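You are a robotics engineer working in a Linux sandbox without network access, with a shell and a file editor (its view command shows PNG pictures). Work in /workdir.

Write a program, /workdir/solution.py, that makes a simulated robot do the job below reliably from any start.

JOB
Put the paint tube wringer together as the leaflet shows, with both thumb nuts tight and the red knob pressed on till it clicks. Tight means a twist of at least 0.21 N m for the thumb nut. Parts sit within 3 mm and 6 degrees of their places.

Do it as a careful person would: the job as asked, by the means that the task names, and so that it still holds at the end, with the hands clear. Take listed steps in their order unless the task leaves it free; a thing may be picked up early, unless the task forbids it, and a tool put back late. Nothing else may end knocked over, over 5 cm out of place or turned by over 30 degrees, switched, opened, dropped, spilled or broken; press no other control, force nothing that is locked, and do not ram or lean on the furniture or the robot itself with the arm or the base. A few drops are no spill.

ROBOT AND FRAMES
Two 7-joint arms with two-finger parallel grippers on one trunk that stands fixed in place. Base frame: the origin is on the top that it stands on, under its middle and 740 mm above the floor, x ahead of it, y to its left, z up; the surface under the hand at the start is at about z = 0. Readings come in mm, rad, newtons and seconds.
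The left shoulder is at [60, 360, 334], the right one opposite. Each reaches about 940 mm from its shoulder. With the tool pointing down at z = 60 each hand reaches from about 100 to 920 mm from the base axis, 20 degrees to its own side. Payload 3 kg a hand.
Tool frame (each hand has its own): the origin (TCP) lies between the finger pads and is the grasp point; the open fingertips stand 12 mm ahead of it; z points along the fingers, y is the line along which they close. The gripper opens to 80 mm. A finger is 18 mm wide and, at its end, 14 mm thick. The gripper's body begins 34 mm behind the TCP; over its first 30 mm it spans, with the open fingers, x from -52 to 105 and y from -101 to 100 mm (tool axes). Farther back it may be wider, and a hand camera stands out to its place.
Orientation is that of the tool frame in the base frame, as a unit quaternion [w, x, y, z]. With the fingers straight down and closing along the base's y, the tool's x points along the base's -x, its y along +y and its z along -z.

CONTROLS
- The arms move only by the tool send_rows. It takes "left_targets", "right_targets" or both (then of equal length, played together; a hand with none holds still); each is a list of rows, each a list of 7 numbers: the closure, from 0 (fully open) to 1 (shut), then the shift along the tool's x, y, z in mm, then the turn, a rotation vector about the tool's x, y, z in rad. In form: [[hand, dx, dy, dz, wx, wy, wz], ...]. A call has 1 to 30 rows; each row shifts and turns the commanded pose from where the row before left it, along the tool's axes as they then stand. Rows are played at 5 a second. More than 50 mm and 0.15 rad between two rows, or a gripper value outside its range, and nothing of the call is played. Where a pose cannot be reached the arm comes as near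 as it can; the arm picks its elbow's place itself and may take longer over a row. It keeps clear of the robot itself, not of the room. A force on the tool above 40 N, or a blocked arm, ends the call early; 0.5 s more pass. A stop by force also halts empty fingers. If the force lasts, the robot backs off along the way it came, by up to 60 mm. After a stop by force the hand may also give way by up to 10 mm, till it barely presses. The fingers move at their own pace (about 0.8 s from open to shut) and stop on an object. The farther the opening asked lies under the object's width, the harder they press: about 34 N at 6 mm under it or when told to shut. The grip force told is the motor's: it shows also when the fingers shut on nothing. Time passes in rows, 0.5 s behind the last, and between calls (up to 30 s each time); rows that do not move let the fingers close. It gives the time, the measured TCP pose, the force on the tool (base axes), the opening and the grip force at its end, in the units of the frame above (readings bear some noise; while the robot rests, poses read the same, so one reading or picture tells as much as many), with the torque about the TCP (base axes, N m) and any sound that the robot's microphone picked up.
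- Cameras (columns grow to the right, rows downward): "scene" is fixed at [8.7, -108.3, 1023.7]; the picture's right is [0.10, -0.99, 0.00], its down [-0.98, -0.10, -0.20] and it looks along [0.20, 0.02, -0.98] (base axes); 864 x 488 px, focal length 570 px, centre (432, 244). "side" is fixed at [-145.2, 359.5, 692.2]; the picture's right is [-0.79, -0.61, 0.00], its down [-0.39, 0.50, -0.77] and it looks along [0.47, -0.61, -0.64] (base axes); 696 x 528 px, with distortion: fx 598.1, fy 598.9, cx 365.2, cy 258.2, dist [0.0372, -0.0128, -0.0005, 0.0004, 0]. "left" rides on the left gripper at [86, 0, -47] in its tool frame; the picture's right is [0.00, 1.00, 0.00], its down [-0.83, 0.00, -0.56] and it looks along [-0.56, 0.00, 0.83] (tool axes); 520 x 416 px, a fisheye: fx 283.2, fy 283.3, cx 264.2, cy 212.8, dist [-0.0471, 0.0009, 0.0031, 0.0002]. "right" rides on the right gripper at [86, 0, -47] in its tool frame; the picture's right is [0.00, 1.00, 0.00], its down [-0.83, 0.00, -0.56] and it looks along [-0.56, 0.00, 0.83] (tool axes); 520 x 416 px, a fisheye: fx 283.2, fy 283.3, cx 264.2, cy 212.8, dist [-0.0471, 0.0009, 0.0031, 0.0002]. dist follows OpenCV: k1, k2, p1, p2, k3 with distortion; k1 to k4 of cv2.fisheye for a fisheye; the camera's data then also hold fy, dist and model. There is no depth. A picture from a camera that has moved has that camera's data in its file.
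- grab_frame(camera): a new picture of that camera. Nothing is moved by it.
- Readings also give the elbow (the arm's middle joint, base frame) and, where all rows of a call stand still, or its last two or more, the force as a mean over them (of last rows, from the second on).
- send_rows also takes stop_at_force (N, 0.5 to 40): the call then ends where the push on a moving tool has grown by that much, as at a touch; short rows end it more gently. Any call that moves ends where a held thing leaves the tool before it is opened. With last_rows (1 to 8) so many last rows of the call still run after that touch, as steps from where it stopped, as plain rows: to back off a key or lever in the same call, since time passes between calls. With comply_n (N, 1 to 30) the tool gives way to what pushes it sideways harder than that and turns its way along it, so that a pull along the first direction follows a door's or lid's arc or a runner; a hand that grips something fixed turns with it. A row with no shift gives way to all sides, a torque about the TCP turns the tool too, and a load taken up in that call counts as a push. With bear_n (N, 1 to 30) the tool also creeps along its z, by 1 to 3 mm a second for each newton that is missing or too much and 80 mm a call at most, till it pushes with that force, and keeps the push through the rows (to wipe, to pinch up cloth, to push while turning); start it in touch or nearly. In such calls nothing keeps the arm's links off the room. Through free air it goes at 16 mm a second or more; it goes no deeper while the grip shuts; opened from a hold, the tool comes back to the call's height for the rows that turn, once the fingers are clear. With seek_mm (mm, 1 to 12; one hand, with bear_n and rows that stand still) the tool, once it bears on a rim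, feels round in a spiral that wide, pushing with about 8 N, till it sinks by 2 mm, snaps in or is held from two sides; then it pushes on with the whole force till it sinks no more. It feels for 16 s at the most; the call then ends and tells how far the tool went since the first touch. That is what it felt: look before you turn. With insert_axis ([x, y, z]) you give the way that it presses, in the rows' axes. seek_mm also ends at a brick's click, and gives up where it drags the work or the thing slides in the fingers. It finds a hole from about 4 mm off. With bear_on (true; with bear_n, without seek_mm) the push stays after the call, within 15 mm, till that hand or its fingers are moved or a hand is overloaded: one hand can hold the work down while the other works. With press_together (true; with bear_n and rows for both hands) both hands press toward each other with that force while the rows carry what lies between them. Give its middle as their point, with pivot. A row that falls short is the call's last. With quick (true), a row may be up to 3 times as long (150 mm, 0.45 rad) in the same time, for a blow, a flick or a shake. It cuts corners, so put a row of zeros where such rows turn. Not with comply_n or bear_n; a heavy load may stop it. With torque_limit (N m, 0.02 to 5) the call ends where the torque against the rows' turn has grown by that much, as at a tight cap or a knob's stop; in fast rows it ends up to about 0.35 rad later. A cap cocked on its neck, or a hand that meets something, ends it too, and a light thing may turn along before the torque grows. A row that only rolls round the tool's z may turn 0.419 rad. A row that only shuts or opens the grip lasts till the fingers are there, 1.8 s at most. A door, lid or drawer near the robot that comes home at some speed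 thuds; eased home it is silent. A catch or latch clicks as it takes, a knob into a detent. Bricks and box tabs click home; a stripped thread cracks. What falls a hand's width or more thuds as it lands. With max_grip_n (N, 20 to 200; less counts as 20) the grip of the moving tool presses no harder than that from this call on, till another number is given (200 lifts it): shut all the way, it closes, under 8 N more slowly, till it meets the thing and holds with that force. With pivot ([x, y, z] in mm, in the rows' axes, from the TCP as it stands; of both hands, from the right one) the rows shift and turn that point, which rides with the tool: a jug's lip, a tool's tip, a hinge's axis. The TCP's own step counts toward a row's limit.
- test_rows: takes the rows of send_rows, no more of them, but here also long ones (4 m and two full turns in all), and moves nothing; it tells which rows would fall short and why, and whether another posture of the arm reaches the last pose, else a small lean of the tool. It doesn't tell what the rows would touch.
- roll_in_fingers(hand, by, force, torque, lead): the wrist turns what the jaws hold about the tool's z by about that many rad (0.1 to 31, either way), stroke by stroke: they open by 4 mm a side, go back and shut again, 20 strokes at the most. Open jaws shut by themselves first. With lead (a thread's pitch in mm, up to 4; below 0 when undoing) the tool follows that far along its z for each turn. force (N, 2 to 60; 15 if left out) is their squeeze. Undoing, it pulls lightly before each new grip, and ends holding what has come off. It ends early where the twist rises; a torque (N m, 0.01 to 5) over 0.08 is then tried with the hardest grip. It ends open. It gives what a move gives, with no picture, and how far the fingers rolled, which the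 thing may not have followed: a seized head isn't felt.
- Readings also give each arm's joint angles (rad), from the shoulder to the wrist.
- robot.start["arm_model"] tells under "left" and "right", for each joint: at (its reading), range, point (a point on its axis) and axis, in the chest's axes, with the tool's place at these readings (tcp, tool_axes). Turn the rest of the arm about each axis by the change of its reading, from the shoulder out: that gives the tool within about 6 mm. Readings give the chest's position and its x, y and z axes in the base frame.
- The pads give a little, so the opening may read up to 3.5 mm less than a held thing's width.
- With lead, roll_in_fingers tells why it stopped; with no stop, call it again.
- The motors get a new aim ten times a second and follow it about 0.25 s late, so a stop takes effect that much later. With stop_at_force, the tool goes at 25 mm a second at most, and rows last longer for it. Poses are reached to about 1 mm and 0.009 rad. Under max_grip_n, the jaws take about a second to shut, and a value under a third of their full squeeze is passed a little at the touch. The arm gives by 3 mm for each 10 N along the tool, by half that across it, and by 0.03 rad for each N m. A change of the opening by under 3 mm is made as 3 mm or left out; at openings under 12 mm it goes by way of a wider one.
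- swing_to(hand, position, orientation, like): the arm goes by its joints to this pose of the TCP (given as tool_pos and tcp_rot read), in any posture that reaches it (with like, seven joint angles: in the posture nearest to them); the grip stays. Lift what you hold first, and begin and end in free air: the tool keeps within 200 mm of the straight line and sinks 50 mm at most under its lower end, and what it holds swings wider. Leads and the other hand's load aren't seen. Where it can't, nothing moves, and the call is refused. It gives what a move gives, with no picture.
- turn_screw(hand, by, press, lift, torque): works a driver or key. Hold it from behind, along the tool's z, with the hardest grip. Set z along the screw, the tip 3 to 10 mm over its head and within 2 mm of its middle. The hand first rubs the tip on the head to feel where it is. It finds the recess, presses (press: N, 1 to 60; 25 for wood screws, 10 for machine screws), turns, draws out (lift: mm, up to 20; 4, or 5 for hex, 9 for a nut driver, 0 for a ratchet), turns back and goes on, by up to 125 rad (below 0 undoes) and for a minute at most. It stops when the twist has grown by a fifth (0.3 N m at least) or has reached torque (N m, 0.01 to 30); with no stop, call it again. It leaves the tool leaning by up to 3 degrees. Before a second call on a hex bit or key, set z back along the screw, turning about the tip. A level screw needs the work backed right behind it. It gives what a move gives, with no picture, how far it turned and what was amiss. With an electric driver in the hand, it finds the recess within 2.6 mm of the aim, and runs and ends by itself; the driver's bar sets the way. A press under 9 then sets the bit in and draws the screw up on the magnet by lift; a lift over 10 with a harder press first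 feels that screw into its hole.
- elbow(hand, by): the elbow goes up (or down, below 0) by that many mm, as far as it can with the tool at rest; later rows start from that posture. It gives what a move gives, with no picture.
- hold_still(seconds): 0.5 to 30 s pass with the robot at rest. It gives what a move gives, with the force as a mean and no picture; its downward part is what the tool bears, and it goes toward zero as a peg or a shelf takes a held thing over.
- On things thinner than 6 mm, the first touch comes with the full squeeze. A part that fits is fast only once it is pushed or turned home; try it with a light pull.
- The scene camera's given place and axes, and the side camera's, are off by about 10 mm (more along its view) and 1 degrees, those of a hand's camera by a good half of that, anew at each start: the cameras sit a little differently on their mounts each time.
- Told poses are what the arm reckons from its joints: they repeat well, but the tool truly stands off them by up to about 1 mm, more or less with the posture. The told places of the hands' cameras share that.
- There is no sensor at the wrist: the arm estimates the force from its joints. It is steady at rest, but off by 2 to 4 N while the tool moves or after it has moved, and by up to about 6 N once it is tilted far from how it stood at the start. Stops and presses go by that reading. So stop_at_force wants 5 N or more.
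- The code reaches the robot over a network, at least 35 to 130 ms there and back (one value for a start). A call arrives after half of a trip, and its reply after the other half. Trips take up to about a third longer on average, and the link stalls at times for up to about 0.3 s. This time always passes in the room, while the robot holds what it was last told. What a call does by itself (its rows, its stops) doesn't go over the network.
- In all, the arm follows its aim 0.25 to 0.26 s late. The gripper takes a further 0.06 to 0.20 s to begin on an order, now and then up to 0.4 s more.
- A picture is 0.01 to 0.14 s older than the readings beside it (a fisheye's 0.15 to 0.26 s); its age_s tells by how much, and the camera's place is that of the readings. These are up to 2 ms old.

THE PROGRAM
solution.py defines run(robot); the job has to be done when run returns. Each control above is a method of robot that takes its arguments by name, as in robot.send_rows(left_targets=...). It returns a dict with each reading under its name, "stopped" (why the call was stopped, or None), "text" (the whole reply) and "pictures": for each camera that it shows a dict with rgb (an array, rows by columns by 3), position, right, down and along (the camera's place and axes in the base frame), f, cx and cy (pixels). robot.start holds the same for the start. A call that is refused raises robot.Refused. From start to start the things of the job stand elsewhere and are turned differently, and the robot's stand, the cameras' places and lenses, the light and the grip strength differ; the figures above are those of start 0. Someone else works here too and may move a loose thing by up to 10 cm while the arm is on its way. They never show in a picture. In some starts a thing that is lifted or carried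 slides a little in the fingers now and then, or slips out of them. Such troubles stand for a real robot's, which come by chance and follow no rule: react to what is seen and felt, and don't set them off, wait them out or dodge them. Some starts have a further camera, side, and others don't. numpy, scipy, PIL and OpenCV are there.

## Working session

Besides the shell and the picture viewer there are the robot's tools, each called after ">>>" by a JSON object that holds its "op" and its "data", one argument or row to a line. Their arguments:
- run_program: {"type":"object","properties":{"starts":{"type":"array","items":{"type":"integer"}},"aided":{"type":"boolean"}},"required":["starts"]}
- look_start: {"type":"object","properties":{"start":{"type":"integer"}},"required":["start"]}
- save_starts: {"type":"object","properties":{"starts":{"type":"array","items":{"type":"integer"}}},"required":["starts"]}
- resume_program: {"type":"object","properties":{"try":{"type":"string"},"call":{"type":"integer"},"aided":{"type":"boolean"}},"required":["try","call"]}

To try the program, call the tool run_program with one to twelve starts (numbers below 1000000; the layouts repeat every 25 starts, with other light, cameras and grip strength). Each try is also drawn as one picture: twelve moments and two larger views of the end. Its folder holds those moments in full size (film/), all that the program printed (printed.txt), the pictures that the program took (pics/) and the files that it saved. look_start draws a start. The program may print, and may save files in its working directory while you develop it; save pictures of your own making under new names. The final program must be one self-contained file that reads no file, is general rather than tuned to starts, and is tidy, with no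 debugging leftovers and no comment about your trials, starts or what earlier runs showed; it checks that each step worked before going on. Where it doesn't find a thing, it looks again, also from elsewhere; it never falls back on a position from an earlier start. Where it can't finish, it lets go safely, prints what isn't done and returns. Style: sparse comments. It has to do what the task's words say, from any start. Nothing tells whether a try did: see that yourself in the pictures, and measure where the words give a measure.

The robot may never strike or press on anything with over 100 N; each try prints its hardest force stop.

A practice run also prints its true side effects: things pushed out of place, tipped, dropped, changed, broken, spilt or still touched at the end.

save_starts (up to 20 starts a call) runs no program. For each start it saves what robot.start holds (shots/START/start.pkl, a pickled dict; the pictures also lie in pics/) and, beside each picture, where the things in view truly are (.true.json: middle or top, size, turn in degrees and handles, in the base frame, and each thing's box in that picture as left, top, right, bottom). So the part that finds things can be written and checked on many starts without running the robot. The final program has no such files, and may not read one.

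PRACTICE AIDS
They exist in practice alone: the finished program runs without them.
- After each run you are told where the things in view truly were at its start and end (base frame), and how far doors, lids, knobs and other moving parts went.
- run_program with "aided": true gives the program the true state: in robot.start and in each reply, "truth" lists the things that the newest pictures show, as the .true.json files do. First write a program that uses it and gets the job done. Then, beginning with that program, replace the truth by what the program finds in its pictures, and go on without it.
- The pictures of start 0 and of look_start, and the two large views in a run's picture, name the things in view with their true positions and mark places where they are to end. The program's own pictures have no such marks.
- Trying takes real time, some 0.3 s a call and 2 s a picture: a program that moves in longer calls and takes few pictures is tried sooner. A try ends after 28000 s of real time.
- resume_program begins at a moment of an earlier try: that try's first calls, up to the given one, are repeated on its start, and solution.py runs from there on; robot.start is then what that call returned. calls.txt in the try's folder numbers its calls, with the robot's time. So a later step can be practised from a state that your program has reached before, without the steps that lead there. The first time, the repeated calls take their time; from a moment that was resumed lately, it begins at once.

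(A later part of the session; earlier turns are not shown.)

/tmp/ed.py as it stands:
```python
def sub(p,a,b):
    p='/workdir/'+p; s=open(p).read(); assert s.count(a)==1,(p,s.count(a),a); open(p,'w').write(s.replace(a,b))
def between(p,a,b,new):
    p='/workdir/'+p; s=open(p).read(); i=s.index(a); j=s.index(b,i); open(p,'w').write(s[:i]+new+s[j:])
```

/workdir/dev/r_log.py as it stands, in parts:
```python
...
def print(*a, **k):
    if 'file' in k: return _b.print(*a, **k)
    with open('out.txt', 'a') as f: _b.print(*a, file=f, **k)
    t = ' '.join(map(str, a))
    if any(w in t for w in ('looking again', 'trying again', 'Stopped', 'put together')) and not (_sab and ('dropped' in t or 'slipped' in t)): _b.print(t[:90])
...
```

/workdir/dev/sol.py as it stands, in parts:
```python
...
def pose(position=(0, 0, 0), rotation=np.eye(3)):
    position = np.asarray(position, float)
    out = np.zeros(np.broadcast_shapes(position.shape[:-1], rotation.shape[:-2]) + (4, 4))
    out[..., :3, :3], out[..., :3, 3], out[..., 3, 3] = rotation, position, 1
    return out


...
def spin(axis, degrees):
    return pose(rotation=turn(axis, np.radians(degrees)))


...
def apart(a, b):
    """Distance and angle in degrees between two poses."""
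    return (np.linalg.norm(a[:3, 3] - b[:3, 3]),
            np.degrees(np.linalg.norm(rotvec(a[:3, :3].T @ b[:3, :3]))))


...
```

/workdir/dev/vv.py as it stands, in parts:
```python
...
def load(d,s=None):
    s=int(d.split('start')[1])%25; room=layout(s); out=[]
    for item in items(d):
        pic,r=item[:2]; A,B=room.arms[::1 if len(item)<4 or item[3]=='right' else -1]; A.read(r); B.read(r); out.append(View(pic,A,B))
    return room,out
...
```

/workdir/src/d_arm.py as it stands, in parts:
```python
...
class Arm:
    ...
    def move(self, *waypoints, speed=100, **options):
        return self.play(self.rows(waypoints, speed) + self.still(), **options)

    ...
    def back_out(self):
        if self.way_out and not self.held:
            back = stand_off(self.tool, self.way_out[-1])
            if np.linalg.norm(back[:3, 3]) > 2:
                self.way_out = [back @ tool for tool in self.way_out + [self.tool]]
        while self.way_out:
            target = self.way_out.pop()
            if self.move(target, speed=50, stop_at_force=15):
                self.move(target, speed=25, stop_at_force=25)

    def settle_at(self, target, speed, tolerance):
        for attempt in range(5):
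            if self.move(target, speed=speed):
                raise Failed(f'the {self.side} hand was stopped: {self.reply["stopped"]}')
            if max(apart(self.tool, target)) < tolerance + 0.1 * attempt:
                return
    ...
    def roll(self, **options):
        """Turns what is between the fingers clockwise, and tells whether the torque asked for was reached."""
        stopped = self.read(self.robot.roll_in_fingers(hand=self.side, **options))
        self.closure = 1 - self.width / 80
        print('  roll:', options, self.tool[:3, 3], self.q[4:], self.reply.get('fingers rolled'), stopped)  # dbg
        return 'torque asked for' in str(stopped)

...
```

```bash
cd /workdir; cp /tmp/final_v1.py solution.py; cat dev/r_log.py | head -80; ls runs/042_start*/ | head -30; python3 - <<'EOF'
import pickle
s=pickle.load(open('/workdir/shots/0/start.pkl','rb'))
for j in s['arm_model']['right']['joints'] if isinstance(s['arm_model']['right'],dict) and 'joints' in s['arm_model']['right'] else [s['arm_model']['right']]: print(j)
EOF
cat src/b_kin.py
```

```text
import pickle as _pickle, os as _os, time as _time, builtins as _b, traceback as _tb
_views, _short = [], []
def print(*a, **k):
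    if 'file' in k: return _b.print(*a, **k)
    with open('out.txt', 'a') as f: _b.print(*a, file=f, **k)
    t = ' '.join(map(str, a))
    if any(w in t for w in ('looking again', 'trying again', 'Stopped', 'put together')) and not (_sab and ('dropped' in t or 'slipped' in t)): _b.print(t[:90])
def _logged(self, arm):
    reply = self.robot.hold_still(seconds=0.5)
    for each in self.room.arms: each.read(reply)
    o = self.robot.grab_frame(camera=arm.side); pic = o['pictures'][arm.side]
    r = self.room
    state = dict(lens=arm.lens, frame=r.frame, leaflet=r.leaflet, cradle=r.cradle, chock=r.chock, span=r.span, parts=[(p.kind.name, p.place, p.mounted) for p in r.parts],
                 held=arm.held and r.parts.index(arm.held), in_hand=getattr(arm, 'in_hand', None), call=self.robot.n)
    with open('views.pkl', 'ab') as f:
        _pickle.dump((pic, {k: v for k, v in reply.items() if k != 'pictures'}, o.get('truth'), arm.side, state), f)
    _views.append(0); print(f'#{len(_views) - 1}', end=' ')
    return View(pic, arm, self.room.other(arm))
Scout.look = _logged

class _Spy:
    def __init__(self, robot): self.robot, self.start, self.Refused, self.n = robot, robot.start, robot.Refused, 0
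    def __getattr__(self, name):
        def call(**k):
            try: r = getattr(self.robot, name)(**k)
            except self.Refused as e:
                print('R', end=' ')
                with open('log.txt', 'a') as f: print('REFUSED', name, k, e, file=f)
                raise
            self.n += 1
            with open('log.txt', 'a') as f: print(self.n, name, str(k)[-250:], '\n   ', ' | '.join(l for l in r.get('text', '').split('\n') if not l.startswith(('chest', 'left_' if k.get('hand', 'left' if 'left_targets' in k else '') != 'left' else 'right_'))), file=f)
            if 'heard' in r.get('text', ''): print('<' + r['text'].partition('heard:')[2].partition('\n')[0] + f' @{self.n}>', end=' ')
            return r
        return call

_KINDS = {k.name: k for k, _ in STEPS}
class _P(_pickle.Pickler):
    def persistent_id(self, o):
        return o.name if isinstance(o, Kind) else 'robot' if isinstance(o, _Spy) else 'C:' + o.__name__ if isinstance(o, type) and globals().get(o.__name__) is o and o.__module__ == __name__ else None
class _U(_pickle.Unpickler):
    def persistent_load(self, i): return self.spy if i == 'robot' else globals()[i[2:]] if i.startswith('C:') else _KINDS[i]
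_step = Job.step
def _saved(self, kind, seat):
    i = next(i for i, s in enumerate(STEPS) if s[1] is seat)
    _now[0] = i
    with open(f'state{i}.pkl', 'wb') as f: _P(f).dump(self)
    print(f'[step {i} call {self.robot.n} cpu {_time.process_time():.0f}]', end=' ')
    return _step(self, kind, seat)
Job.step = _saved
_recover, _count = Job.recover, []
def _limited(self, *a):
    _count.append(0)
    if len(_count) > 9 + 3 * len(_sab): raise Stuck('too many recoveries (dev)')
    print(f'[recover call {self.robot.n}]', end=' ')
    return _recover(self, *a)
Job.recover = _limited
_align, _swing, _sab, _now, _rng = Job.align, Arm.swing, {}, [0], np.random.default_rng()
if _os.path.exists('/workdir/dev/sabotage.txt'): _sab = eval(open('/workdir/dev/sabotage.txt').read())
def _drop(arm):
    arm.open_to(min(80, arm.width + 14)); arm.play(arm.still(4)); arm.open_to(0); arm.play(arm.still(3)); print('[dropped on purpose at', arm.tool[:3, 3].round(), ']', end=' ')
def _dropping(self, arm, seat):
    i = _now[0]
    if _sab.get(i):
        x = _sab[i].pop(0)
        if x != 'swing': arm.move(shift(*x) @ arm.tool, speed=50, stop_at_force=8)
        if x != 'swing' or _rng.random() < .3: _drop(arm)
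    return _align(self, arm, seat)
def _swinging(self, q, target=None):
    i = _now[0]
    if self.held and _sab.get(i) and _sab[i][0] == 'swing' and _rng.random() < (.8 if target is not None else .3):
        _sab[i].pop(0); _swing(self, self.q + _rng.random() * (q - self.q)); _drop(self)
        raise Failed('dropped')
    return _swing(self, q, target)
Job.align, Arm.swing = _dropping, _swinging
_run = run
def run(robot):
    np.set_printoptions(suppress=True)
    spy = _Spy(robot)
runs/042_start27/:
calls.txt
film
film.png
log.txt
out.txt
pics
printed.txt
solution.py
state0.pkl
state1.pkl
state2.pkl
state3.pkl
state4.pkl
state5.pkl
state6.pkl
state7.pkl
state8.pkl
views.pkl

runs/042_start28/:
calls.txt
film
film.png
log.txt
out.txt
pics
printed.txt
solution.py
state0.pkl
{'at': [-0.35867, -0.68609, -0.00349, 2.69234, -0.00227, 1.13638, -0.36024], 'range': [[-2.86234, 2.86234], [-1.72788, 1.72788], [-2.86234, 2.86234], [0.10472, 3.03687], [-2.86234, 2.86234], [-0.57596, 3.12414], [-3.64774, 2.07694]], 'point': [[60.0, -360.0, 0.0], [60.0, -360.0, 0.0], [-127.5, -289.7, 244.5], [-67.8, -312.4, 296.8], [290.5, -447.6, 209.6], [290.5, -447.6, 209.6], [372.7, -478.6, 102.5]], 'axis': [[0.0, 0.0, 1.0], [0.3511, 0.9364, 0.0], [-0.5932, 0.2224, 0.7737], [0.3536, 0.9354, 0.0022], [0.8484, -0.3197, -0.4219], [0.3527, 0.9357, 0.0002], [-0.0009, 0.0006, -1.0]], 'slides': [False, False, False, False, False, False, False], 'tcp': [372.6, -478.5, 2.5], 'tool_axes': [[-1.0, 0.0002, 0.0009], [0.0002, 1.0, 0.0006], [-0.0009, 0.0006, -1.0]]}
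# ---------------------------------------------------------------- kinematics

def angle_about(axis, a, b):
    return np.arctan2(np.cross(a, b) @ axis, (a * b).sum(-1) - (a @ axis) * (b @ axis))


def two_turns(outer, inner, a, b, branch):
    """Angles about two crossing axes that together take vector a to vector b."""
    c, normal = outer @ inner, np.cross(outer, inner)
    u = (c * (a @ inner) - b @ outer) / (c * c - 1)
    v = (c * (b @ outer) - a @ inner) / (c * c - 1)
    w = branch * np.sqrt(((a * a).sum(-1) - u * u - v * v - 2 * u * v * c) / (normal @ normal))
    middle = u[:, None] * outer + v[:, None] * inner + w[:, None] * normal
    return angle_about(outer, middle, b), angle_about(inner, a, middle)


class Chain:
    """One arm's joints, and the balls that stand for its links."""

    def __init__(self, start, side):
        model = start['arm_model'][side]
        chest = pose(start['chest position'], np.array(start['chest axes']).T)
        self.rest = np.array(model['at'])
        self.low, self.high = np.array(model['range']).T
        self.points = carry(chest, model['point'])
        self.axes = np.array(model['axis']) @ chest[:3, :3].T
        self.axes /= np.linalg.norm(self.axes, axis=1)[:, None]
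        self.tool = chest @ pose(model['tcp'], Rotation.from_matrix(np.array(model['tool_axes']).T).as_matrix())
        self.shoulder = self.points[1]
        self.foot = self.shoulder * [1, 1, 0]

        hand = 1 if side == 'right' else -1
        shoulder, elbow, wrist = self.points[[1, 3, 5]]
        across, bend, tilt = hand * self.axes[[1, 3, 5]]
        upper = (self.points[2] - shoulder) / np.linalg.norm(self.points[2] - shoulder)
        fore = self.axes[4] * np.sign(self.axes[4] @ (wrist - elbow))
        balls = [(0, self.foot + (2.5, 6.5 * hand, z), 95) for z in (50, 72, 95, 118)]
        balls += [(1, shoulder - z * EZ - y * across, 58) for z, y in ((130, 0), (85, 30), (45, 55), (0, 72), (0, 25))]
        balls += [(2, shoulder + z * upper + y * across, 58)
                  for z, y in ((0, 72), (0, 25), (50, 55), (100, 25), (150, 0), (200, 0))]
        balls += [(3, shoulder + 255 * upper + 20 * bend, 66), (3, elbow + 55 * bend, 62), (4, elbow - 55 * bend, 62)]
        balls += [(5, wrist - z * fore + y * tilt, r) for z, y, r in (
            (330, -20, 66), (270, 0, 60), (215, 10, 58), (165, 50, 45), (115, 80, 38), (65, 85, 40), (0, 75, 54))]
        balls += [(6, wrist, 56)] + [(6, carry(self.tool, (0, 0, -z)), 56) for z in (165, 205, 245)]
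        self.ball_link, self.ball_at, self.ball_radius = (np.array(column) for column in zip(*balls))
        self.trunk = np.flatnonzero(self.ball_link <= 2)
        self.upper = self.trunk[self.ball_link[self.trunk] > 0]
        self.far = np.flatnonzero(self.ball_link >= 5)[-7:]

    def links(self, q):
        out = [np.broadcast_to(np.eye(4), q.shape[:-1] + (4, 4))]
        for i, (point, axis) in enumerate(zip(self.points, self.axes)):
            rotation = turn(axis, q[..., i] - self.rest[i])
            out.append(out[-1] @ pose(point - rotation @ point, rotation))
        return np.stack(out, -3)

    def forward(self, q):
        return self.links(q)[..., 7, :, :] @ self.tool

    def balls(self, links):
        links = links[..., self.ball_link, :, :]
        return rotate(links[..., :3, :3], self.ball_at) + links[..., :3, 3]

    def margin(self, q):
        return np.minimum(q - self.low, self.high - q).min(-1)

    def postures(self, target, spacing=0.06):
        """All joint sets that reach a tool pose, for a row of angles of the last joint."""
        last = np.arange(self.low[6], self.high[6], spacing)
        wrist_branch, shoulder_branch = np.repeat([[1, 1, -1, -1], [1, -1, 1, -1]], len(last), axis=1)
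        d7 = np.tile(last, 4) - self.rest[6]
        (shoulder, elbow, wrist), axes = self.points[[1, 3, 5]], self.axes
        motion, unroll = target @ inverse(self.tool), turn(axes[6], -d7)
        outer = motion[:3, :3] @ unroll
        reach = shoulder - carry(motion, unroll @ (wrist - self.points[6]) + self.points[6])
        fore, upper = wrist - elbow, shoulder - elbow
        bent = angle_about(axes[3], upper, fore)
        with np.errstate(invalid='ignore'):
            a, b = np.linalg.norm(fore), np.linalg.norm(upper)
            cosine = (a * a + b * b - (reach ** 2).sum(-1)) / (2 * a * b)
            d4 = np.sign(bent) * np.arccos(cosine) - bent
            unbend = turn(axes[3], -d4)
            d5, d6 = two_turns(axes[4], axes[5], rotate(outer.transpose(0, 2, 1), reach), unbend @ upper - fore,
                               wrist_branch)
            inner = outer @ turn(axes[5], -d6) @ turn(axes[4], -d5) @ unbend
            d1, d2 = two_turns(axes[0], axes[1], np.tile(axes[2], (len(d7), 1)), inner @ axes[2], shoulder_branch)
            d3 = angle_about(axes[2], axes[3], turn(axes[1], -d2) @ turn(axes[0], -d1) @ inner @ axes[3])
            middle = (self.low + self.high) / 2
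            q = np.stack([d1, d2, d3, d4, d5, d6, d7], -1) + self.rest
            q = (q - middle + np.pi) % (2 * np.pi) - np.pi + middle
            return q[self.margin(q) > 0]

    def approach(self, q, positions, rotation=None):
        """One step of least joint motion toward tool positions, and toward a rotation if one is given.
        A joint that meets its limit stays there."""
        links = self.links(q)
        tool = links[:, 7] @ self.tool
        axes = rotate(links[:, 1:, :3, :3], self.axes)
        points = rotate(links[:, 1:, :3, :3], self.points) + links[:, 1:, :3, 3]
        jacobian, error = np.cross(axes, tool[:, None, :3, 3] - points) / 300, (positions - tool[:, :3, 3]) / 300
        if rotation is not None:
            jacobian = np.concatenate([jacobian, axes], -1)
            error = np.c_[error, rotvec(rotation @ tool[:, :3, :3].transpose(0, 2, 1))]
        step, free = np.zeros_like(q), np.ones_like(q)
        for _ in range(3):
            usable, left = jacobian * free[..., None], error - (step[:, None] @ jacobian)[:, 0]
            gram = usable.transpose(0, 2, 1) @ usable + 1e-5 * np.eye(error.shape[1])
            wanted = q + step + rotate(usable, np.linalg.solve(gram, left[..., None])[..., 0])
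            step = np.clip(wanted, self.low, self.high) - q
            free *= (wanted > self.low) & (wanted < self.high)
            if free.all():
                break
        return q + step

    def follow(self, q, poses):
        """Joint sets along a row of tool poses, as the arm itself goes."""
        out = []
        for target in poses:
            for _ in range(2):
                q = self.approach(q, target[:3, 3], target[:3, :3])
            out.append(q)
        return np.stack(out, 1)

    def arc(self, start, goal, height, bow):
        """Joint waypoints near the straight line in joint space that carry the tool along at about a height."""
        fractions = np.array([[0.15], [0.38], [0.62], [0.85]])
        q, ends = start + fractions * (goal - start), self.forward(np.array([start, goal]))[:, :3, 3]
        points = ends[0] + (1.2 * fractions - 0.1) * (ends[1] - ends[0])
        points[:, 2] = np.maximum(points[:, 2], height)
        outward = (points - self.foot) * [1, 1, 0]
        points += bow * np.sin(np.pi * fractions) * outward / np.linalg.norm(outward, axis=1)[:, None]
        for _ in range(8):
            q = np.clip(q + np.clip(self.approach(q, points) - q, -0.2, 0.2), self.low + 0.04, self.high - 0.04)
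        return [*q, goal]
```

```bash
cd /workdir; grep -h -i -o "stopped: [^|]*" runs/04[0-2]_*/log.txt | sed -E 's/[0-9.]+/N/g' | cut -c1-110 | sort | uniq -c | sort -rn | head -20; grep -h -i -c "short" runs/042_*/log.txt; grep -h -i -o "[^|]*short[^|]*" runs/042_*/log.txt | sed -E 's/[0-9.]+/N/g' | cut -c1-200| sort | uniq -c | sort -rn | head; grep -h "roll:" runs/042_*/out.txt | grep "'by': 1.2" | cut -c1-200
```

```text
     96 stopped: the twist at the wrist rose to the torque asked for
      7 stopped: the arm has no room for the strokes
      3 stopped: the jaws are shut, and hold nothing
      2 stopped: the force on the tool passed its limit at N N (the readings are from after the stop); the commanded p
      1 stopped: the grip shut on nothing
0
0
0
0
0
2
0
0
0
0
0
1
      2  right hand out of reach, approached as far as the arm can: row N (row N: joint N at its end (N is at the shoulder); short by N mm and N rad) 
      1  right hand out of reach, approached as far as the arm can: row N, N, N, N, N, N, N, N, N, N (row N: joint N at its end (N is at the shoulder); short by N mm and N rad) 
  roll: {'by': 1.2, 'force': 60, 'torque': 0.42} 115.0 0.017 the twist at the wrist rose to the torque asked for
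  roll: {'by': 1.2, 'force': 60, 'torque': 0.42} 114.9 1.204 None
  roll: {'by': 1.2, 'force': 60, 'torque': 0.33} 114.9 1.204 None
  roll: {'by': 1.2, 'force': 60, 'torque': 0.27} 114.6 0.017 the twist at the wrist rose to the torque asked for
  roll: {'by': 1.2, 'force': 60, 'torque': 0.42} 114.2 0.017 the twist at the wrist rose to the torque asked for
  roll: {'by': 1.2, 'force': 60, 'torque': 0.42} 115.4 0.017 the twist at the wrist rose to the torque asked for
  roll: {'by': 1.2, 'force': 60, 'torque': 0.42} 115.0 1.204 None
  roll: {'by': 1.2, 'force': 60, 'torque': 0.33} 115.0 0.017 the twist at the wrist rose to the torque asked for
  roll: {'by': 1.2, 'force': 60, 'torque': 0.42} 113.2 0.017 the twist at the wrist rose to the torque asked for
  roll: {'by': 1.2, 'force': 60, 'torque': 0.42} 113.6 0.035 the twist at the wrist rose to the torque asked for
  roll: {'by': 1.2, 'force': 60, 'torque': 0.42} 115.7 1.204 None
  roll: {'by': 1.2, 'force': 60, 'torque': 0.33} 115.2 0.017 the twist at the wrist rose to the torque asked for
  roll: {'by': 1.2, 'force': 60, 'torque': 0.42} 115.0 0.017 the twist at the wrist rose to the torque asked for
  roll: {'by': 1.2, 'force': 60, 'torque': 0.42} 114.8 1.204 None
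  roll: {'by': 1.2, 'force': 60, 'torque': 0.33} 114.8 0.733 the twist at the wrist rose to the torque asked for
  roll: {'by': 1.2, 'force': 60, 'torque': 0.42} 114.3 1.204 None
  roll: {'by': 1.2, 'force': 60, 'torque': 0.33} 114.5 0.035 the twist at the wrist rose to the torque asked for
  roll: {'by': 1.2, 'force': 60, 'torque': 0.42} 115.3 1.204 None
  roll: {'by': 1.2, 'force': 60, 'torque': 0.33} 115.9 0.297 the twist at the wrist rose to the torque asked for
  roll: {'by': 1.2, 'force': 60, 'torque': 0.42} 114.9 0.035 the twist at the wrist rose to the torque asked for
  roll: {'by': 1.2, 'force': 60, 'torque': 0.42} 113.7 0.035 the twist at the wrist rose to the torque asked for
  roll: {'by': 1.2, 'force': 60, 'torque': 0.42} 114.6 0.017 the twist at the wrist rose to the torque asked for
  roll: {'by': 1.2, 'force': 60, 'torque': 0.42} 114.3 0.017 the twist at the wrist rose to the torque asked for
  roll: {'by': 1.2, 'force': 60, 'torque': 0.42} 114.0 0.017 the twist at the wrist rose to the torque asked for
  roll: {'by': 1.2, 'force': 60, 'torque': 0.42} 114.6 1.204 None
  roll: {'by': 1.2, 'force': 60, 'torque': 0.33} 114.6 0.192 the twist at the wrist rose to the torque asked for
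  roll: {'by': 1.2, 'force': 60, 'torque': 0.42} 114.3 0.017 the twist at the wrist rose to the torque asked for
  roll: {'by': 1.2, 'force': 60, 'torque': 0.42} 114.6 1.047 the twist at the wrist rose to the torque asked for
  roll: {'by': 1.2, 'force': 60, 'torque': 0.42} 113.5 0.017 the twist at the wrist rose to the torque asked for
  roll: {'by': 1.2, 'force': 60, 'torque': 0.42} 113.5 0.017 the twist at the wrist rose to the torque asked for
  roll: {'by': 1.2, 'force': 60, 'torque': 0.42} 118.3 0.035 the twist at the wrist rose to the torque asked for
  roll: {'by': 1.2, 'force': 60, 'torque': 0.42} 116.1 1.204 None
  roll: {'by': 1.2, 'force': 60, 'torque': 0.33} 116.1 0.367 the twist at the wrist rose to the torque asked for
```

```bash
cd /workdir; cat > solution.py <<'EOF'
def run(robot):
    s = robot.start
    print(s['stopped'])
    print('\n'.join(l for l in s['text'].split('\n') if not l.startswith(('left', 'chest'))))
    for r in ([0.46, 0, 0, -10, 0, 0, 0], [0.46, 0, 0, -10, 0, 0, -0.1], [0.46, 0, 0, -10, 0, 0, 0.1]):
        print(r, robot.test_rows(right_targets=[r, r])['text'][:300])
EOF
```

```text
(no output)
```

>>> {"op": "resume_program", "data": {
  "try": "046_start2020",
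  "call": 270
}}

```text
start 2020: the program ran to its end; ended at 610 s after 3 calls; force stops 0; side effects: none; picture: runs/051_start2020/film.png
truly, at the start (base frame, mm): long axle roller middle [133.0, -167.0, 24.0], turned -27.0 degrees; short axle roller middle [87.0, -133.0, 24.0], turned -27.0 degrees; brass pressure block middle [239.0, -563.0, 9.0], turned -129.0 degrees; brass pressure block middle [281.0, -524.0, 9.0], turned 65.0 degrees; bridge plate middle [316.0, -434.0, 4.0], turned -82.0 degrees; tube guide middle [420.0, -252.0, 8.0], turned -94.0 degrees; thumb nut middle [160.0, -561.0, 8.0], turned -29.0 degrees; thumb nut middle [117.0, -624.0, 8.0], turned -155.0 degrees; red hand knob middle [263.0, -11.0, 29.0], turned 76.0 degrees; wringer leaflet middle [594.0, -209.0, 133.0], turned -99.0 degrees; wheel chock middle [266.0, 2.0, 12.0], turned -104.0 degrees
truly, at the end (base frame, mm): long axle roller middle [310.0, -260.0, 44.0], turned 0.0 degrees; short axle roller middle [310.0, -251.0, 68.0], turned 0.0 degrees; brass pressure block middle [310.0, -205.0, 81.0], turned -90.0 degrees; bridge plate middle [310.0, -249.0, 95.0], turned -90.0 degrees; tube guide middle [420.0, -252.0, 8.0], turned -94.0 degrees; thumb nut middle [160.0, -561.0, 8.0], turned -29.0 degrees; thumb nut middle [327.0, -205.0, 106.0], turned 154.0 degrees; red hand knob middle [263.0, -11.0, 29.0], turned 76.0 degrees; wheel chock middle [266.0, 2.0, 12.0], turned -104.0 degrees; roller cradle middle [113.0, -146.0, 14.0], turned -117.0 degrees; wringer leaflet middle [594.0, -209.0, 133.0], turned -99.0 degrees; pink mold half middle [306.0, 508.0, 13.0], turned -87.0 degrees; mold board middle [310.0, 680.0, 45.0], turned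 -90.0 degrees; blue mold half middle [216.0, 508.0, 10.0], turned -87.0 degrees; pressure plate middle [399.0, 455.0, 5.0], turned -92.0 degrees; wooden wedge middle [255.0, 428.0, 8.0], turned -87.0 degrees
None
clock: 609.5
right_tool_pos: [325.2, -204.4, 129.4]
right_tcp_rot: [0.005, 0.936, 0.353, -0.001]
right_wrist_force: [1.6, -2.2, -1.4]
right_moment: [0.01, 0.19, 0.01]
right_gripper_width: 42.7
right_finger_force: 0.0
right_joint angles: [-0.623, -1.178, 1.506, 2.887, 1.396, 1.203, 2.073]
right_elbow: [-127.1, -123.8, 459.9]
right hand out of reach, approached as far as the arm can: row 1 (row 1: the arm would meet the robot's body; short by 1.0 mm and 0.087 rad)
right joints allow a turn about the tool's z of: [0.0, -6.283]
head pan, tilt: [-0.51, 1.166]
[0.46, 0, 0, -10, 0, 0, 0] right hand would fall short: row 1, 2 (row 1: the arm would meet the robot's body; short by 7.0 mm and 0.0 rad; another posture of the arm reaches the last pose)
[0.46, 0, 0, -10, 0, 0, -0.1] every row is in reach
[0.46, 0, 0, -10, 0, 0, 0.1] right hand would fall short: row 1, 2 (row 1: joint 7 at its end (1 is at the shoulder); short by 10.0 mm and 0.105 rad; another posture of the arm reaches the last pose)
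```

```bash
cd /workdir; cp -r src /tmp/src_046; python3 - <<'EOF'
import sys; sys.path.insert(0,'/tmp')
from ed import *
sub('src/d_arm.py', """                self.move(target, speed=25, stop_at_force=25)

""", """                self.move(target, speed=25, stop_at_force=25)
            elif not self.held and apart(self.tool, target)[0] > 5:
                # At the edge of its reach the hand gets on by turning away from the wrist's limit.
                relief = spin(EZ, 10 * np.sign((self.chain.low + self.chain.high)[6] / 2 - self.q[6]))
                self.move(pose(target[:3, 3], self.tool[:3, :3]) @ relief, speed=25, stop_at_force=15)

""")
sub('src/d_arm.py', """        self.closure = 1 - self.width / 80
        print('  roll:'""", """        self.closure = 1 - self.width / 80
        self.way_out = [pose(tool[:3, 3], self.tool[:3, :3]) for tool in self.way_out]
        print('  roll:'""")
EOF
diff -r /tmp/src_046 src; dev/res.sh; ls runs | sed -E 's/.*start//' | sort -n | uniq | tr '\n' ' '
```

```text
diff -r /tmp/src_046/d_arm.py src/d_arm.py
66a67,70
>             elif not self.held and apart(self.tool, target)[0] > 5:
>                 # At the edge of its reach the hand gets on by turning away from the wrist's limit.
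>                 relief = spin(EZ, 10 * np.sign((self.chain.low + self.chain.high)[6] / 2 - self.q[6]))
>                 self.move(pose(target[:3, 3], self.tool[:3, :3]) @ relief, speed=25, stop_at_force=15)
91a96
>         self.way_out = [pose(tool[:3, 3], self.tool[:3, :3]) for tool in self.way_out]
0 1 2 3 4 5 6 7 8 9 10 11 12 13 14 15 16 17 18 19 20 21 22 23 24 25 26 27 28 29 30 31 32 33 34 35 36 37 38 39 40 41 42 43 44 45 46 47 48 1000 1102 1204 1306 1408 1510 1612 1714 1816 1918 2020 2122 
```

>>> {"op": "run_program", "data": {
  "starts": [2020,70,71,53],
  "aided": true
}}

```text
start 2020: the program ran to its end; ended at 953 s after 439 calls; force stops 0; side effects: none; picture: runs/052_start2020/film.png
truly, at the start (base frame, mm): long axle roller middle [133.0, -167.0, 24.0], turned -27.0 degrees; short axle roller middle [87.0, -133.0, 24.0], turned -27.0 degrees; brass pressure block middle [239.0, -563.0, 9.0], turned -129.0 degrees; brass pressure block middle [281.0, -524.0, 9.0], turned 65.0 degrees; bridge plate middle [316.0, -434.0, 4.0], turned -82.0 degrees; tube guide middle [420.0, -252.0, 8.0], turned -94.0 degrees; thumb nut middle [160.0, -561.0, 8.0], turned -29.0 degrees; thumb nut middle [117.0, -624.0, 8.0], turned -155.0 degrees; red hand knob middle [263.0, -11.0, 29.0], turned 76.0 degrees; wringer leaflet middle [594.0, -209.0, 133.0], turned -99.0 degrees; wheel chock middle [266.0, 2.0, 12.0], turned -104.0 degrees
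truly, at the end (base frame, mm): long axle roller middle [310.0, -259.0, 44.0], turned 1.0 degrees; short axle roller middle [310.0, -250.0, 68.0], turned 0.0 degrees; brass pressure block middle [310.0, -205.0, 81.0], turned -90.0 degrees; brass pressure block middle [310.0, -295.0, 81.0], turned 90.0 degrees; bridge plate middle [310.0, -250.0, 95.0], turned -90.0 degrees; tube guide middle [267.0, -250.0, 58.0], turned -90.0 degrees; thumb nut middle [293.0, -295.0, 106.0], turned 40.0 degrees; thumb nut middle [327.0, -205.0, 106.0], turned -160.0 degrees; red hand knob middle [311.0, -316.0, 44.0], turned 179.0 degrees; pink mold half middle [306.0, 508.0, 13.0], turned -87.0 degrees; mold board middle [310.0, 680.0, 45.0], turned -90.0 degrees; pressure plate middle [399.0, 455.0, 5.0], turned -92.0 degrees; wooden wedge middle [255.0, 428.0, 8.0], turned -87.0 degrees
The wringer is put together.

start 70: the program ran to its end; ended at 963 s after 458 calls; force stops 0; side effects: none; picture: runs/052_start70/film.png
truly, at the start (base frame, mm): long axle roller middle [133.0, -167.0, 24.0], turned -27.0 degrees; short axle roller middle [87.0, -133.0, 24.0], turned -27.0 degrees; brass pressure block middle [239.0, -562.0, 9.0], turned -129.0 degrees; brass pressure block middle [282.0, -523.0, 9.0], turned 65.0 degrees; bridge plate middle [316.0, -434.0, 4.0], turned -82.0 degrees; tube guide middle [420.0, -252.0, 8.0], turned -94.0 degrees; thumb nut middle [160.0, -561.0, 8.0], turned -29.0 degrees; thumb nut middle [117.0, -624.0, 8.0], turned -155.0 degrees; red hand knob middle [263.0, -11.0, 29.0], turned 76.0 degrees; wringer leaflet middle [594.0, -209.0, 133.0], turned -99.0 degrees; wheel chock middle [266.0, 2.0, 12.0],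 turned -104.0 degrees
truly, at the end (base frame, mm): long axle roller middle [311.0, -259.0, 44.0], turned 0.0 degrees; short axle roller middle [310.0, -250.0, 68.0], turned 0.0 degrees; brass pressure block middle [310.0, -205.0, 81.0], turned -90.0 degrees; brass pressure block middle [310.0, -294.0, 81.0], turned 90.0 degrees; bridge plate middle [310.0, -249.0, 95.0], turned 90.0 degrees; tube guide middle [267.0, -250.0, 58.0], turned -90.0 degrees; thumb nut middle [293.0, -295.0, 106.0], turned -19.0 degrees; thumb nut middle [327.0, -205.0, 106.0], turned 20.0 degrees; red hand knob middle [311.0, -316.0, 44.0], turned 179.0 degrees; pink mold half middle [306.0, 508.0, 13.0], turned -87.0 degrees; mold board middle [310.0, 680.0, 45.0], turned -90.0 degrees; pressure plate middle [399.0, 455.0, 5.0], turned -92.0 degrees
The wringer is put together.

start 71: the program ran to its end; ended at 136 s after 81 calls; force stops 1, the hardest at 40 N; side effects: none; picture: runs/052_start71/film.png
truly, at the start (base frame, mm): long axle roller middle [213.0, -277.0, 24.0], turned -21.0 degrees; short axle roller middle [164.0, -248.0, 24.0], turned -21.0 degrees; brass pressure block middle [141.0, -155.0, 9.0], turned 84.0 degrees; brass pressure block middle [355.0, -338.0, 9.0], turned 43.0 degrees; bridge plate middle [241.0, -649.0, 4.0], turned -110.0 degrees; tube guide middle [341.0, -578.0, 8.0], turned 168.0 degrees; thumb nut middle [39.0, -603.0, 8.0], turned 166.0 degrees; thumb nut middle [331.0, -384.0, 8.0], turned -4.0 degrees; red hand knob middle [306.0, -228.0, 29.0], turned 86.0 degrees; wringer leaflet middle [495.0, -486.0, 133.0], turned -89.0 degrees; wheel chock middle [307.0, -215.0, 12.0], turned -94.0 degrees
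truly, at the end (base frame, mm): long axle roller middle [213.0, -277.0, 24.0], turned -21.0 degrees; short axle roller middle [164.0, -248.0, 24.0], turned -21.0 degrees; brass pressure block middle [141.0, -155.0, 9.0], turned 84.0 degrees; brass pressure block middle [331.0, -336.0, 9.0], turned -9.0 degrees; bridge plate middle [223.0, -649.0, 4.0], turned -93.0 degrees; tube guide middle [282.0, -587.0, 8.0], turned 173.0 degrees; thumb nut middle [39.0, -603.0, 8.0], turned 166.0 degrees; thumb nut middle [319.0, -392.0, 8.0], turned -66.0 degrees; red hand knob middle [306.0, -228.0, 29.0], turned 86.0 degrees; wringer leaflet middle [340.0, -465.0, 88.0], turned -107.0 degrees; mold board middle [260.0, 530.0, 45.0], turned -90.0 degrees
Stopped, since the frame was not found. Not done: long roller, short roller, brass block,

start 53: the program ran to its end; ended at 1023 s after 467 calls; force stops 0; side effects: none; picture: runs/052_start53/film.png
truly, at the start (base frame, mm): long axle roller middle [265.0, -81.0, 24.0], turned 13.0 degrees; short axle roller middle [208.0, -84.0, 24.0], turned 13.0 degrees; brass pressure block middle [126.0, -226.0, 9.0], turned 28.0 degrees; brass pressure block middle [191.0, -490.0, 9.0], turned -132.0 degrees; bridge plate middle [334.0, -407.0, 4.0], turned -100.0 degrees; tube guide middle [398.0, -283.0, 8.0], turned 71.0 degrees; thumb nut middle [454.0, -533.0, 8.0], turned -48.0 degrees; thumb nut middle [362.0, -671.0, 8.0], turned -37.0 degrees; red hand knob middle [374.0, -51.0, 29.0], turned 96.0 degrees; wringer leaflet middle [572.0, -220.0, 133.0], turned -82.0 degrees; wheel chock middle [373.0, -38.0, 12.0], turned -84.0 degrees
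truly, at the end (base frame, mm): long axle roller middle [310.0, -259.0, 44.0], turned 0.0 degrees; short axle roller middle [310.0, -249.0, 67.0], turned 180.0 degrees; brass pressure block middle [310.0, -295.0, 81.0], turned 90.0 degrees; brass pressure block middle [310.0, -205.0, 81.0], turned -90.0 degrees; bridge plate middle [310.0, -249.0, 95.0], turned -90.0 degrees; tube guide middle [267.0, -250.0, 58.0], turned -90.0 degrees; thumb nut middle [327.0, -205.0, 106.0], turned -116.0 degrees; thumb nut middle [293.0, -295.0, 106.0], turned 88.0 degrees; red hand knob middle [311.0, -316.0, 44.0], turned 1.0 degrees; pink mold half middle [306.0, 508.0, 13.0], turned -87.0 degrees; pressure plate middle [399.0, 455.0, 5.0], turned -92.0 degrees; wooden wedge middle [255.0, 428.0, 8.0], turned -87.0 degrees
The wringer is put together.
```

View /workdir/runs/052_start71/film.png

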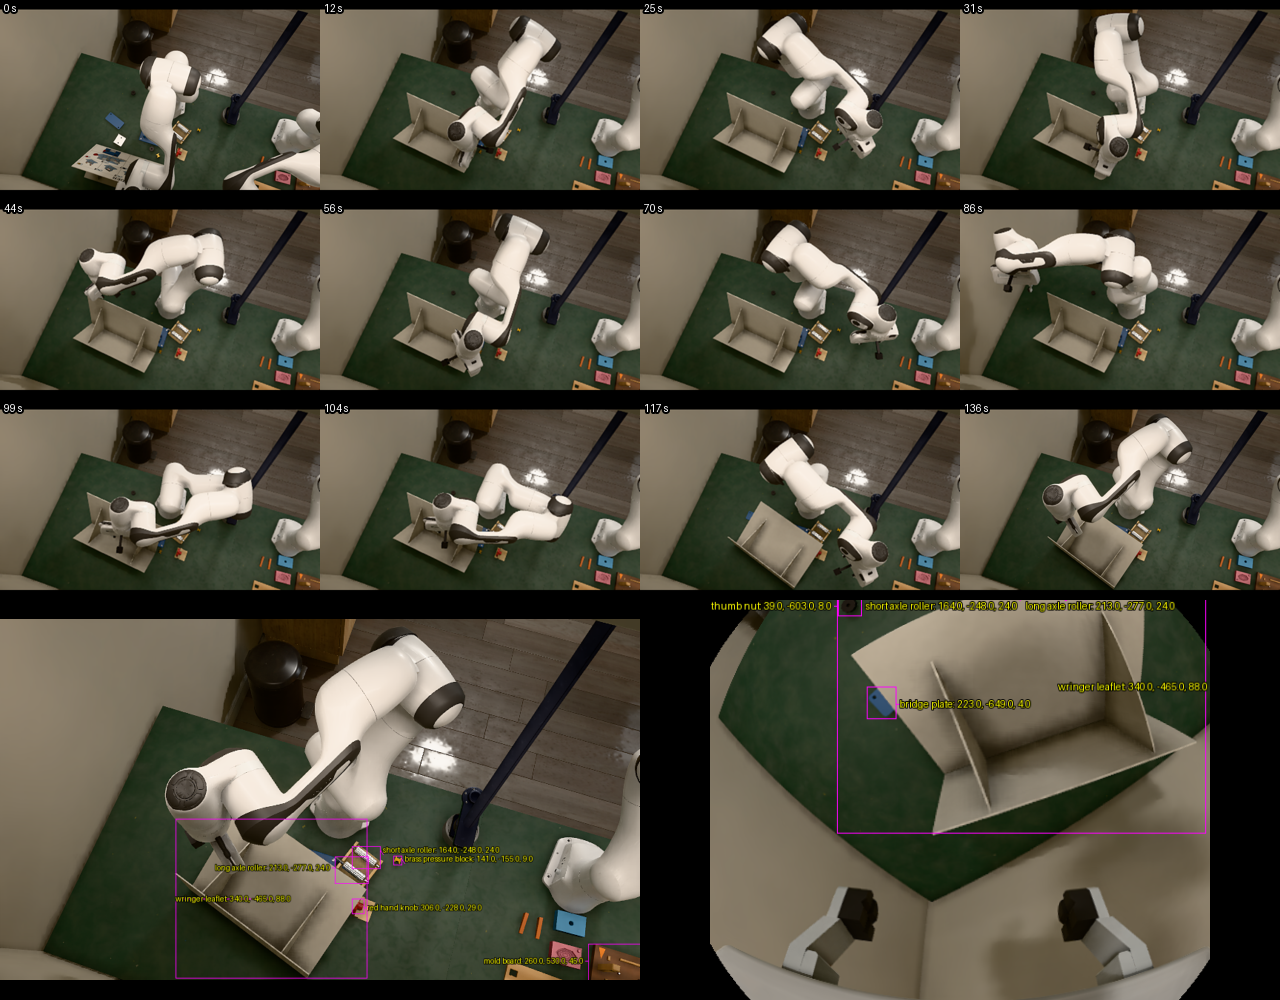

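```bash
cd /workdir; cat runs/052_start71/out.txt | cut -c1-400; grep -n -i "stopped" runs/052_start71/log.txt | cut -c1-900; cat src/c_room.py
```

```text
#0 #1 #2 #3 #4 #5 leaflet 0.15 [ 511. -677.] -7
#6 #7 #8 #9 #10 #11 leaflet 0.17 [ 493. -844.] -7
#12 #13   [no way] False #14 #15 #16 leaflet 0.24 [ 436. -628.] -7
Stopped, since the frame was not found. Not done: long roller, short roller, brass block, brass block, bridge plate, thumb nut, thumb nut, tube guide, red knob
134:    clock: 110.7 | right_tool_pos: [260.0, -613.5, 272.1] | right_tcp_rot: [-0.376, 0.612, 0.673, 0.179] | right_wrist_force: [-1.7, -0.9, -0.4] | right_moment: [0.16, -0.15, 0.02] | right_gripper_width: 80.0 | right_finger_force: 0.1 | right_joint angles: [0.84, 0.162, -1.862, 2.299, 0.223, 1.756, 0.319] | right_elbow: [137.0, -392.1, 650.1] | stops so far: 1, the hardest at 40 N | stopped (right hand): the force on the tool passed its limit at 40 N (the readings are from after the stop); the commanded pose is now the measured one
# ---------------------------------------------------------------- clearances

FAR = 60.0


class Boxes:
    """Oriented boxes, each given as (x0, x1, y0, y1, z0, z1)."""

    def __init__(self, *spans, poses=None, halves=None):
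        if poses is None:
            spans = np.array(spans, float).reshape(-1, 3, 2)
            poses, halves = pose(spans.mean(2)), np.ptp(spans, axis=2) / 2
        self.poses, self.halves = poses, halves

    def at(self, t, grow=0.0):
        return Boxes(poses=t @ self.poses, halves=self.halves + grow)

    def __add__(self, other):
        return Boxes(poses=np.r_[self.poses, other.poses], halves=np.r_[self.halves, other.halves])

    def distances(self, point):
        return ball_gaps(point[None, None], 0, self.poses, self.halves)[0, 0]

    def contain(self, points):
        return ball_gaps(points[None], 0, self.poses, self.halves)[0].min(1) == 0

    def without_near(self, point, distance):
        keep = self.distances(point) > distance
        return Boxes(poses=self.poses[keep], halves=self.halves[keep])

    def lowest(self, tools):
        riding = tools[:, None] @ self.poses
        return (riding[..., 2, 3] - (np.abs(riding[..., 2, :3]) * self.halves).sum(-1)).min(1)

    def hide(self, points, eye):
        """Which points have a box between them and the eye."""
        rotations = self.poses[:, :3, :3]
        start = (eye - self.poses[:, None, :3, 3]) @ rotations
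        with np.errstate(all='ignore'):
            a, b = ((side * self.halves[:, None] - start) / ((points - eye) @ rotations) for side in (1, -1))
        return (np.minimum(a, b).max(2, initial=0) < np.maximum(a, b).min(2, initial=0.995)).any(0)


CAMERA_AT = (86, 0, -47)
HAND_BODY = (Boxes((-20, 20, -100, 100, -46, -34), (-24, 24, -102, 102, -70, -46), (-31, 31, -102, 102, -100, -70),
                   (-40, 40, -80, 80, -155, -100), (-52, -24, -19, 19, -79, -43))
             + Boxes((-13, 13, -22, 22, -15, 15)).at(shift(87, 0, -62) @ spin(EY, -34))
             + Boxes((-28, 28, -6, 6, -5, 5)).at(shift(52, 0, -79) @ spin(EY, -22)))


def finger_boxes(opening):
    return Boxes(*[(-x, x, s * (opening / 2 + y0), s * (opening / 2 + y1), z0, z1) for s in (1, -1)
                   for x, y0, y1, z0, z1 in ((9, 0, 14, -7, 12), (10, 6, 21, -18, -7), (11, 12, 28, -34, -18))])


def table_gap(tools, opening):
    """Room to spare over the table; the fingers, whose height is well known, need less than the body."""
    return np.minimum(HAND_BODY.lowest(tools) - 3, 5 * finger_boxes(opening).lowest(tools) - 5)


def squeeze(gap):
    return 5 * (1 - np.minimum(gap / 8, 1)) ** 2


def ball_gaps(centres, radii, poses, halves):
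    """Gaps from balls (n, b) to boxes (n, k) or (k), as an array (n, b, k)."""
    local = (centres[:, None] - poses[..., None, :3, 3]) @ poses[..., :3, :3]
    outside = np.maximum(np.abs(local) - halves[:, None], 0)
    return (np.sqrt((outside ** 2).sum(-1)) - radii).transpose(0, 2, 1)


def box_gaps(tools, moving, fixed):
    """Least gap, by separating axes, between boxes riding on each tool pose and fixed boxes."""
    if len(tools) > 500:
        return np.r_[box_gaps(tools[:500], moving, fixed), box_gaps(tools[500:], moving, fixed)]
    riding = tools[:, None] @ moving.poses
    near = ball_gaps(riding[..., :3, 3], np.linalg.norm(moving.halves, axis=1), fixed.poses, fixed.halves)
    n, i, j = np.nonzero(near < FAR / 2)
    a, b, ha, hb = riding[n, i], fixed.poses[j], moving.halves[i], fixed.halves[j]
    back = a[:, :3, :3].transpose(0, 2, 1)
    r, t = back @ b[:, :3, :3], rotate(back, b[:, :3, 3] - a[:, :3, 3])
    size = np.abs(r)
    one, two = [1, 2, 0], [2, 0, 1]
    faces = np.maximum(np.abs(t) - ha - rotate(size, hb),
                       np.abs(rotate(r.transpose(0, 2, 1), t)) - hb - rotate(size.transpose(0, 2, 1), ha))
    edges = (np.abs(t[:, two, None] * r[:, one] - t[:, one, None] * r[:, two])
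             - ha[:, one, None] * size[:, two] - ha[:, two, None] * size[:, one]
             - hb[:, None, one] * size[:, :, two] - hb[:, None, two] * size[:, :, one])
    edges = np.where(size < 0.999, edges / np.sqrt(np.maximum(1 - r * r, 1e-6)), -FAR)
    near[n, i, j] = np.maximum(faces.max(1), edges.max((1, 2)))
    return np.minimum(near.min((1, 2)), FAR)


class Space:
    """What one arm, with a given hand shape, has to keep clear of."""

    def __init__(self, arm, other, obstacles, hand):
        self.chain, self.obstacles, self.hand = arm.chain, obstacles, hand
        self.other = (other.chain.balls(other.chain.links(other.q)),
                      other.chain.ball_radius + np.where(other.chain.ball_link > 0, 18, 0))
        self.obstacles += HAND_BODY.at(other.tool, 25)

    def hand_gap(self, tools):
        foot = self.chain.ball_link == 0
        centres = np.r_[self.other[0], self.chain.ball_at[foot]]
        radii = np.r_[self.other[1], self.chain.ball_radius[foot]]
        robot = ball_gaps(centres[None], radii, tools[:, None] @ self.hand.poses, self.hand.halves).min((1, 2))
        return np.minimum(box_gaps(tools, self.hand, self.obstacles), robot)

    def arm_gap(self, q):
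        chain = self.chain
        links = chain.links(q)
        balls, radii = chain.balls(links), chain.ball_radius
        moving = chain.ball_link > 1
        room = ball_gaps(balls[:, moving], radii[moving], self.obstacles.poses, self.obstacles.halves)
        other = np.linalg.norm(balls[:, moving, None] - self.other[0], axis=-1) - radii[moving, None] - self.other[1]
        own = (np.linalg.norm(balls[:, chain.far, None] - balls[:, None, chain.trunk], axis=-1)
               - radii[chain.far, None] - radii[chain.trunk])
        hand = ball_gaps(balls[:, chain.upper], radii[chain.upper],
                         (links[:, 7] @ chain.tool)[:, None] @ self.hand.poses, self.hand.halves)
        gaps = [room.min((1, 2)) - 10, other.min((1, 2)), own.min((1, 2)), hand.min((1, 2)) - 8]
        return np.minimum(np.min(gaps, 0), FAR)

    def gap(self, q):
        return np.minimum(self.arm_gap(q), self.hand_gap(self.chain.forward(q)))

    def ways(self, path):
        """Postures at the start of a straight-lined tool path that can follow it, and their costs."""
        chain = self.chain
        q = chain.postures(path[0])
        q = q[chain.margin(q) > 0.02]
        if len(q):
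            q = q[self.arm_gap(q) > 0]
        if not len(q):
            return q, np.zeros(0)
        poses = sampled(path, 14)
        track = chain.follow(q, poses)
        margin = chain.margin(track).min(1)
        stride = np.abs(np.diff(track, axis=1)).max((1, 2), initial=0)
        good = (np.abs(chain.forward(track) - poses).max((1, 2, 3)) < 0.3) & (stride < 0.3)
        q, track, margin, stride = q[good], track[good], margin[good], stride[good]
        if not len(q):
            return q, np.zeros(0)
        gap = np.min([self.arm_gap(track[:, i]) for i in {0, len(poses) // 2, len(poses) - 1}], 0)
        elbow = chain.balls(chain.links(q))[:, chain.ball_link == 3, 2].min(1)
        cost = (6 * (1 - np.minimum(margin / 0.2, 1)) ** 2 + 4 * (margin < 0.02)
                + 4 * (1 - np.minimum(gap / 30, 1)) ** 2
                + 15 * np.maximum(stride - 0.08, 0) + np.maximum(560 - elbow, 0) / 120)
        return q[gap > 0], cost[gap > 0]

    def route(self, start, goal, loaded, random):
        """Joint waypoints from one posture to another, with more room the farther from both ends."""
        chain = self.chain
        ends = np.array([start, goal])
        end_gaps, end_tools = self.gap(ends), chain.forward(ends)[:, :3, 3]
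        low = np.minimum(end_tools.min(0) - 10, (-20, -np.inf, 120))
        high = np.maximum(end_tools.max(0) + 10, (np.inf, np.inf, 620))

        def free(a, b):
            n = int(np.abs(b - a).max() / 0.035) + 2
            line = a + np.linspace(0, 1, n)[:, None] * (b - a)
            for q in (line[::6], line):
                tools = chain.forward(q)
                away = np.linalg.norm(tools[:, None, :3, 3] - end_tools, axis=2)
                need = np.minimum((np.minimum(0.7 * end_gaps, end_gaps - 1) + 0.1 * away).min(1), 22)
                if ((tools[:, 2, 2] > 0).any() or (tools[:, :3, 3] < low).any() or (tools[:, :3, 3] > high).any()
                        or (self.gap(q) < need).any()):
                    return False
            return True

        line = chain.forward(np.linspace(start, goal, 11))[:, :3, 3]
        tame = np.linalg.norm(line - np.linspace(*end_tools, 11), axis=1).max() < (45 if loaded else 150)
        if tame and free(start, goal):
            return [goal]
        for height, bow in sorted(product((100, 150, 200, 270), (0, 70, 140)), key=sum):
            path = chain.arc(start, goal, height, bow)
            if all(free(a, b) for a, b in zip([start] + path, path)):
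                return path
        if free(start, goal):
            return [goal]
        trees = [[[start]], [[goal]]]
        for i in range(700):
            grown, other = trees[i % 2], trees[1 - i % 2]
            aim = start + random.random() * (goal - start) + random.normal(size=7) * random.uniform(0.1, 1.0)
            aim = np.clip(aim, chain.low + 0.03, chain.high - 0.03)
            near = min(grown, key=lambda branch: np.linalg.norm(branch[-1] - aim))
            aim = near[-1] + (aim - near[-1]) * min(1, random.uniform(0.15, 1.0) / np.linalg.norm(aim - near[-1]))
            if not free(near[-1], aim):
                continue
            grown.append(near + [aim])
            meet = min(other, key=lambda branch: np.linalg.norm(branch[-1] - aim))
            if free(aim, meet[-1]):
                path = grown[-1] + meet[::-1]
                path = path[::-1] if i % 2 else path
                out, at = [], 0
                while at < len(path) - 1:
                    at = next(k for k in range(len(path) - 1, at, -1) if k == at + 1 or free(path[at], path[k]))
                    out.append(path[at])
                return out
        return None
```

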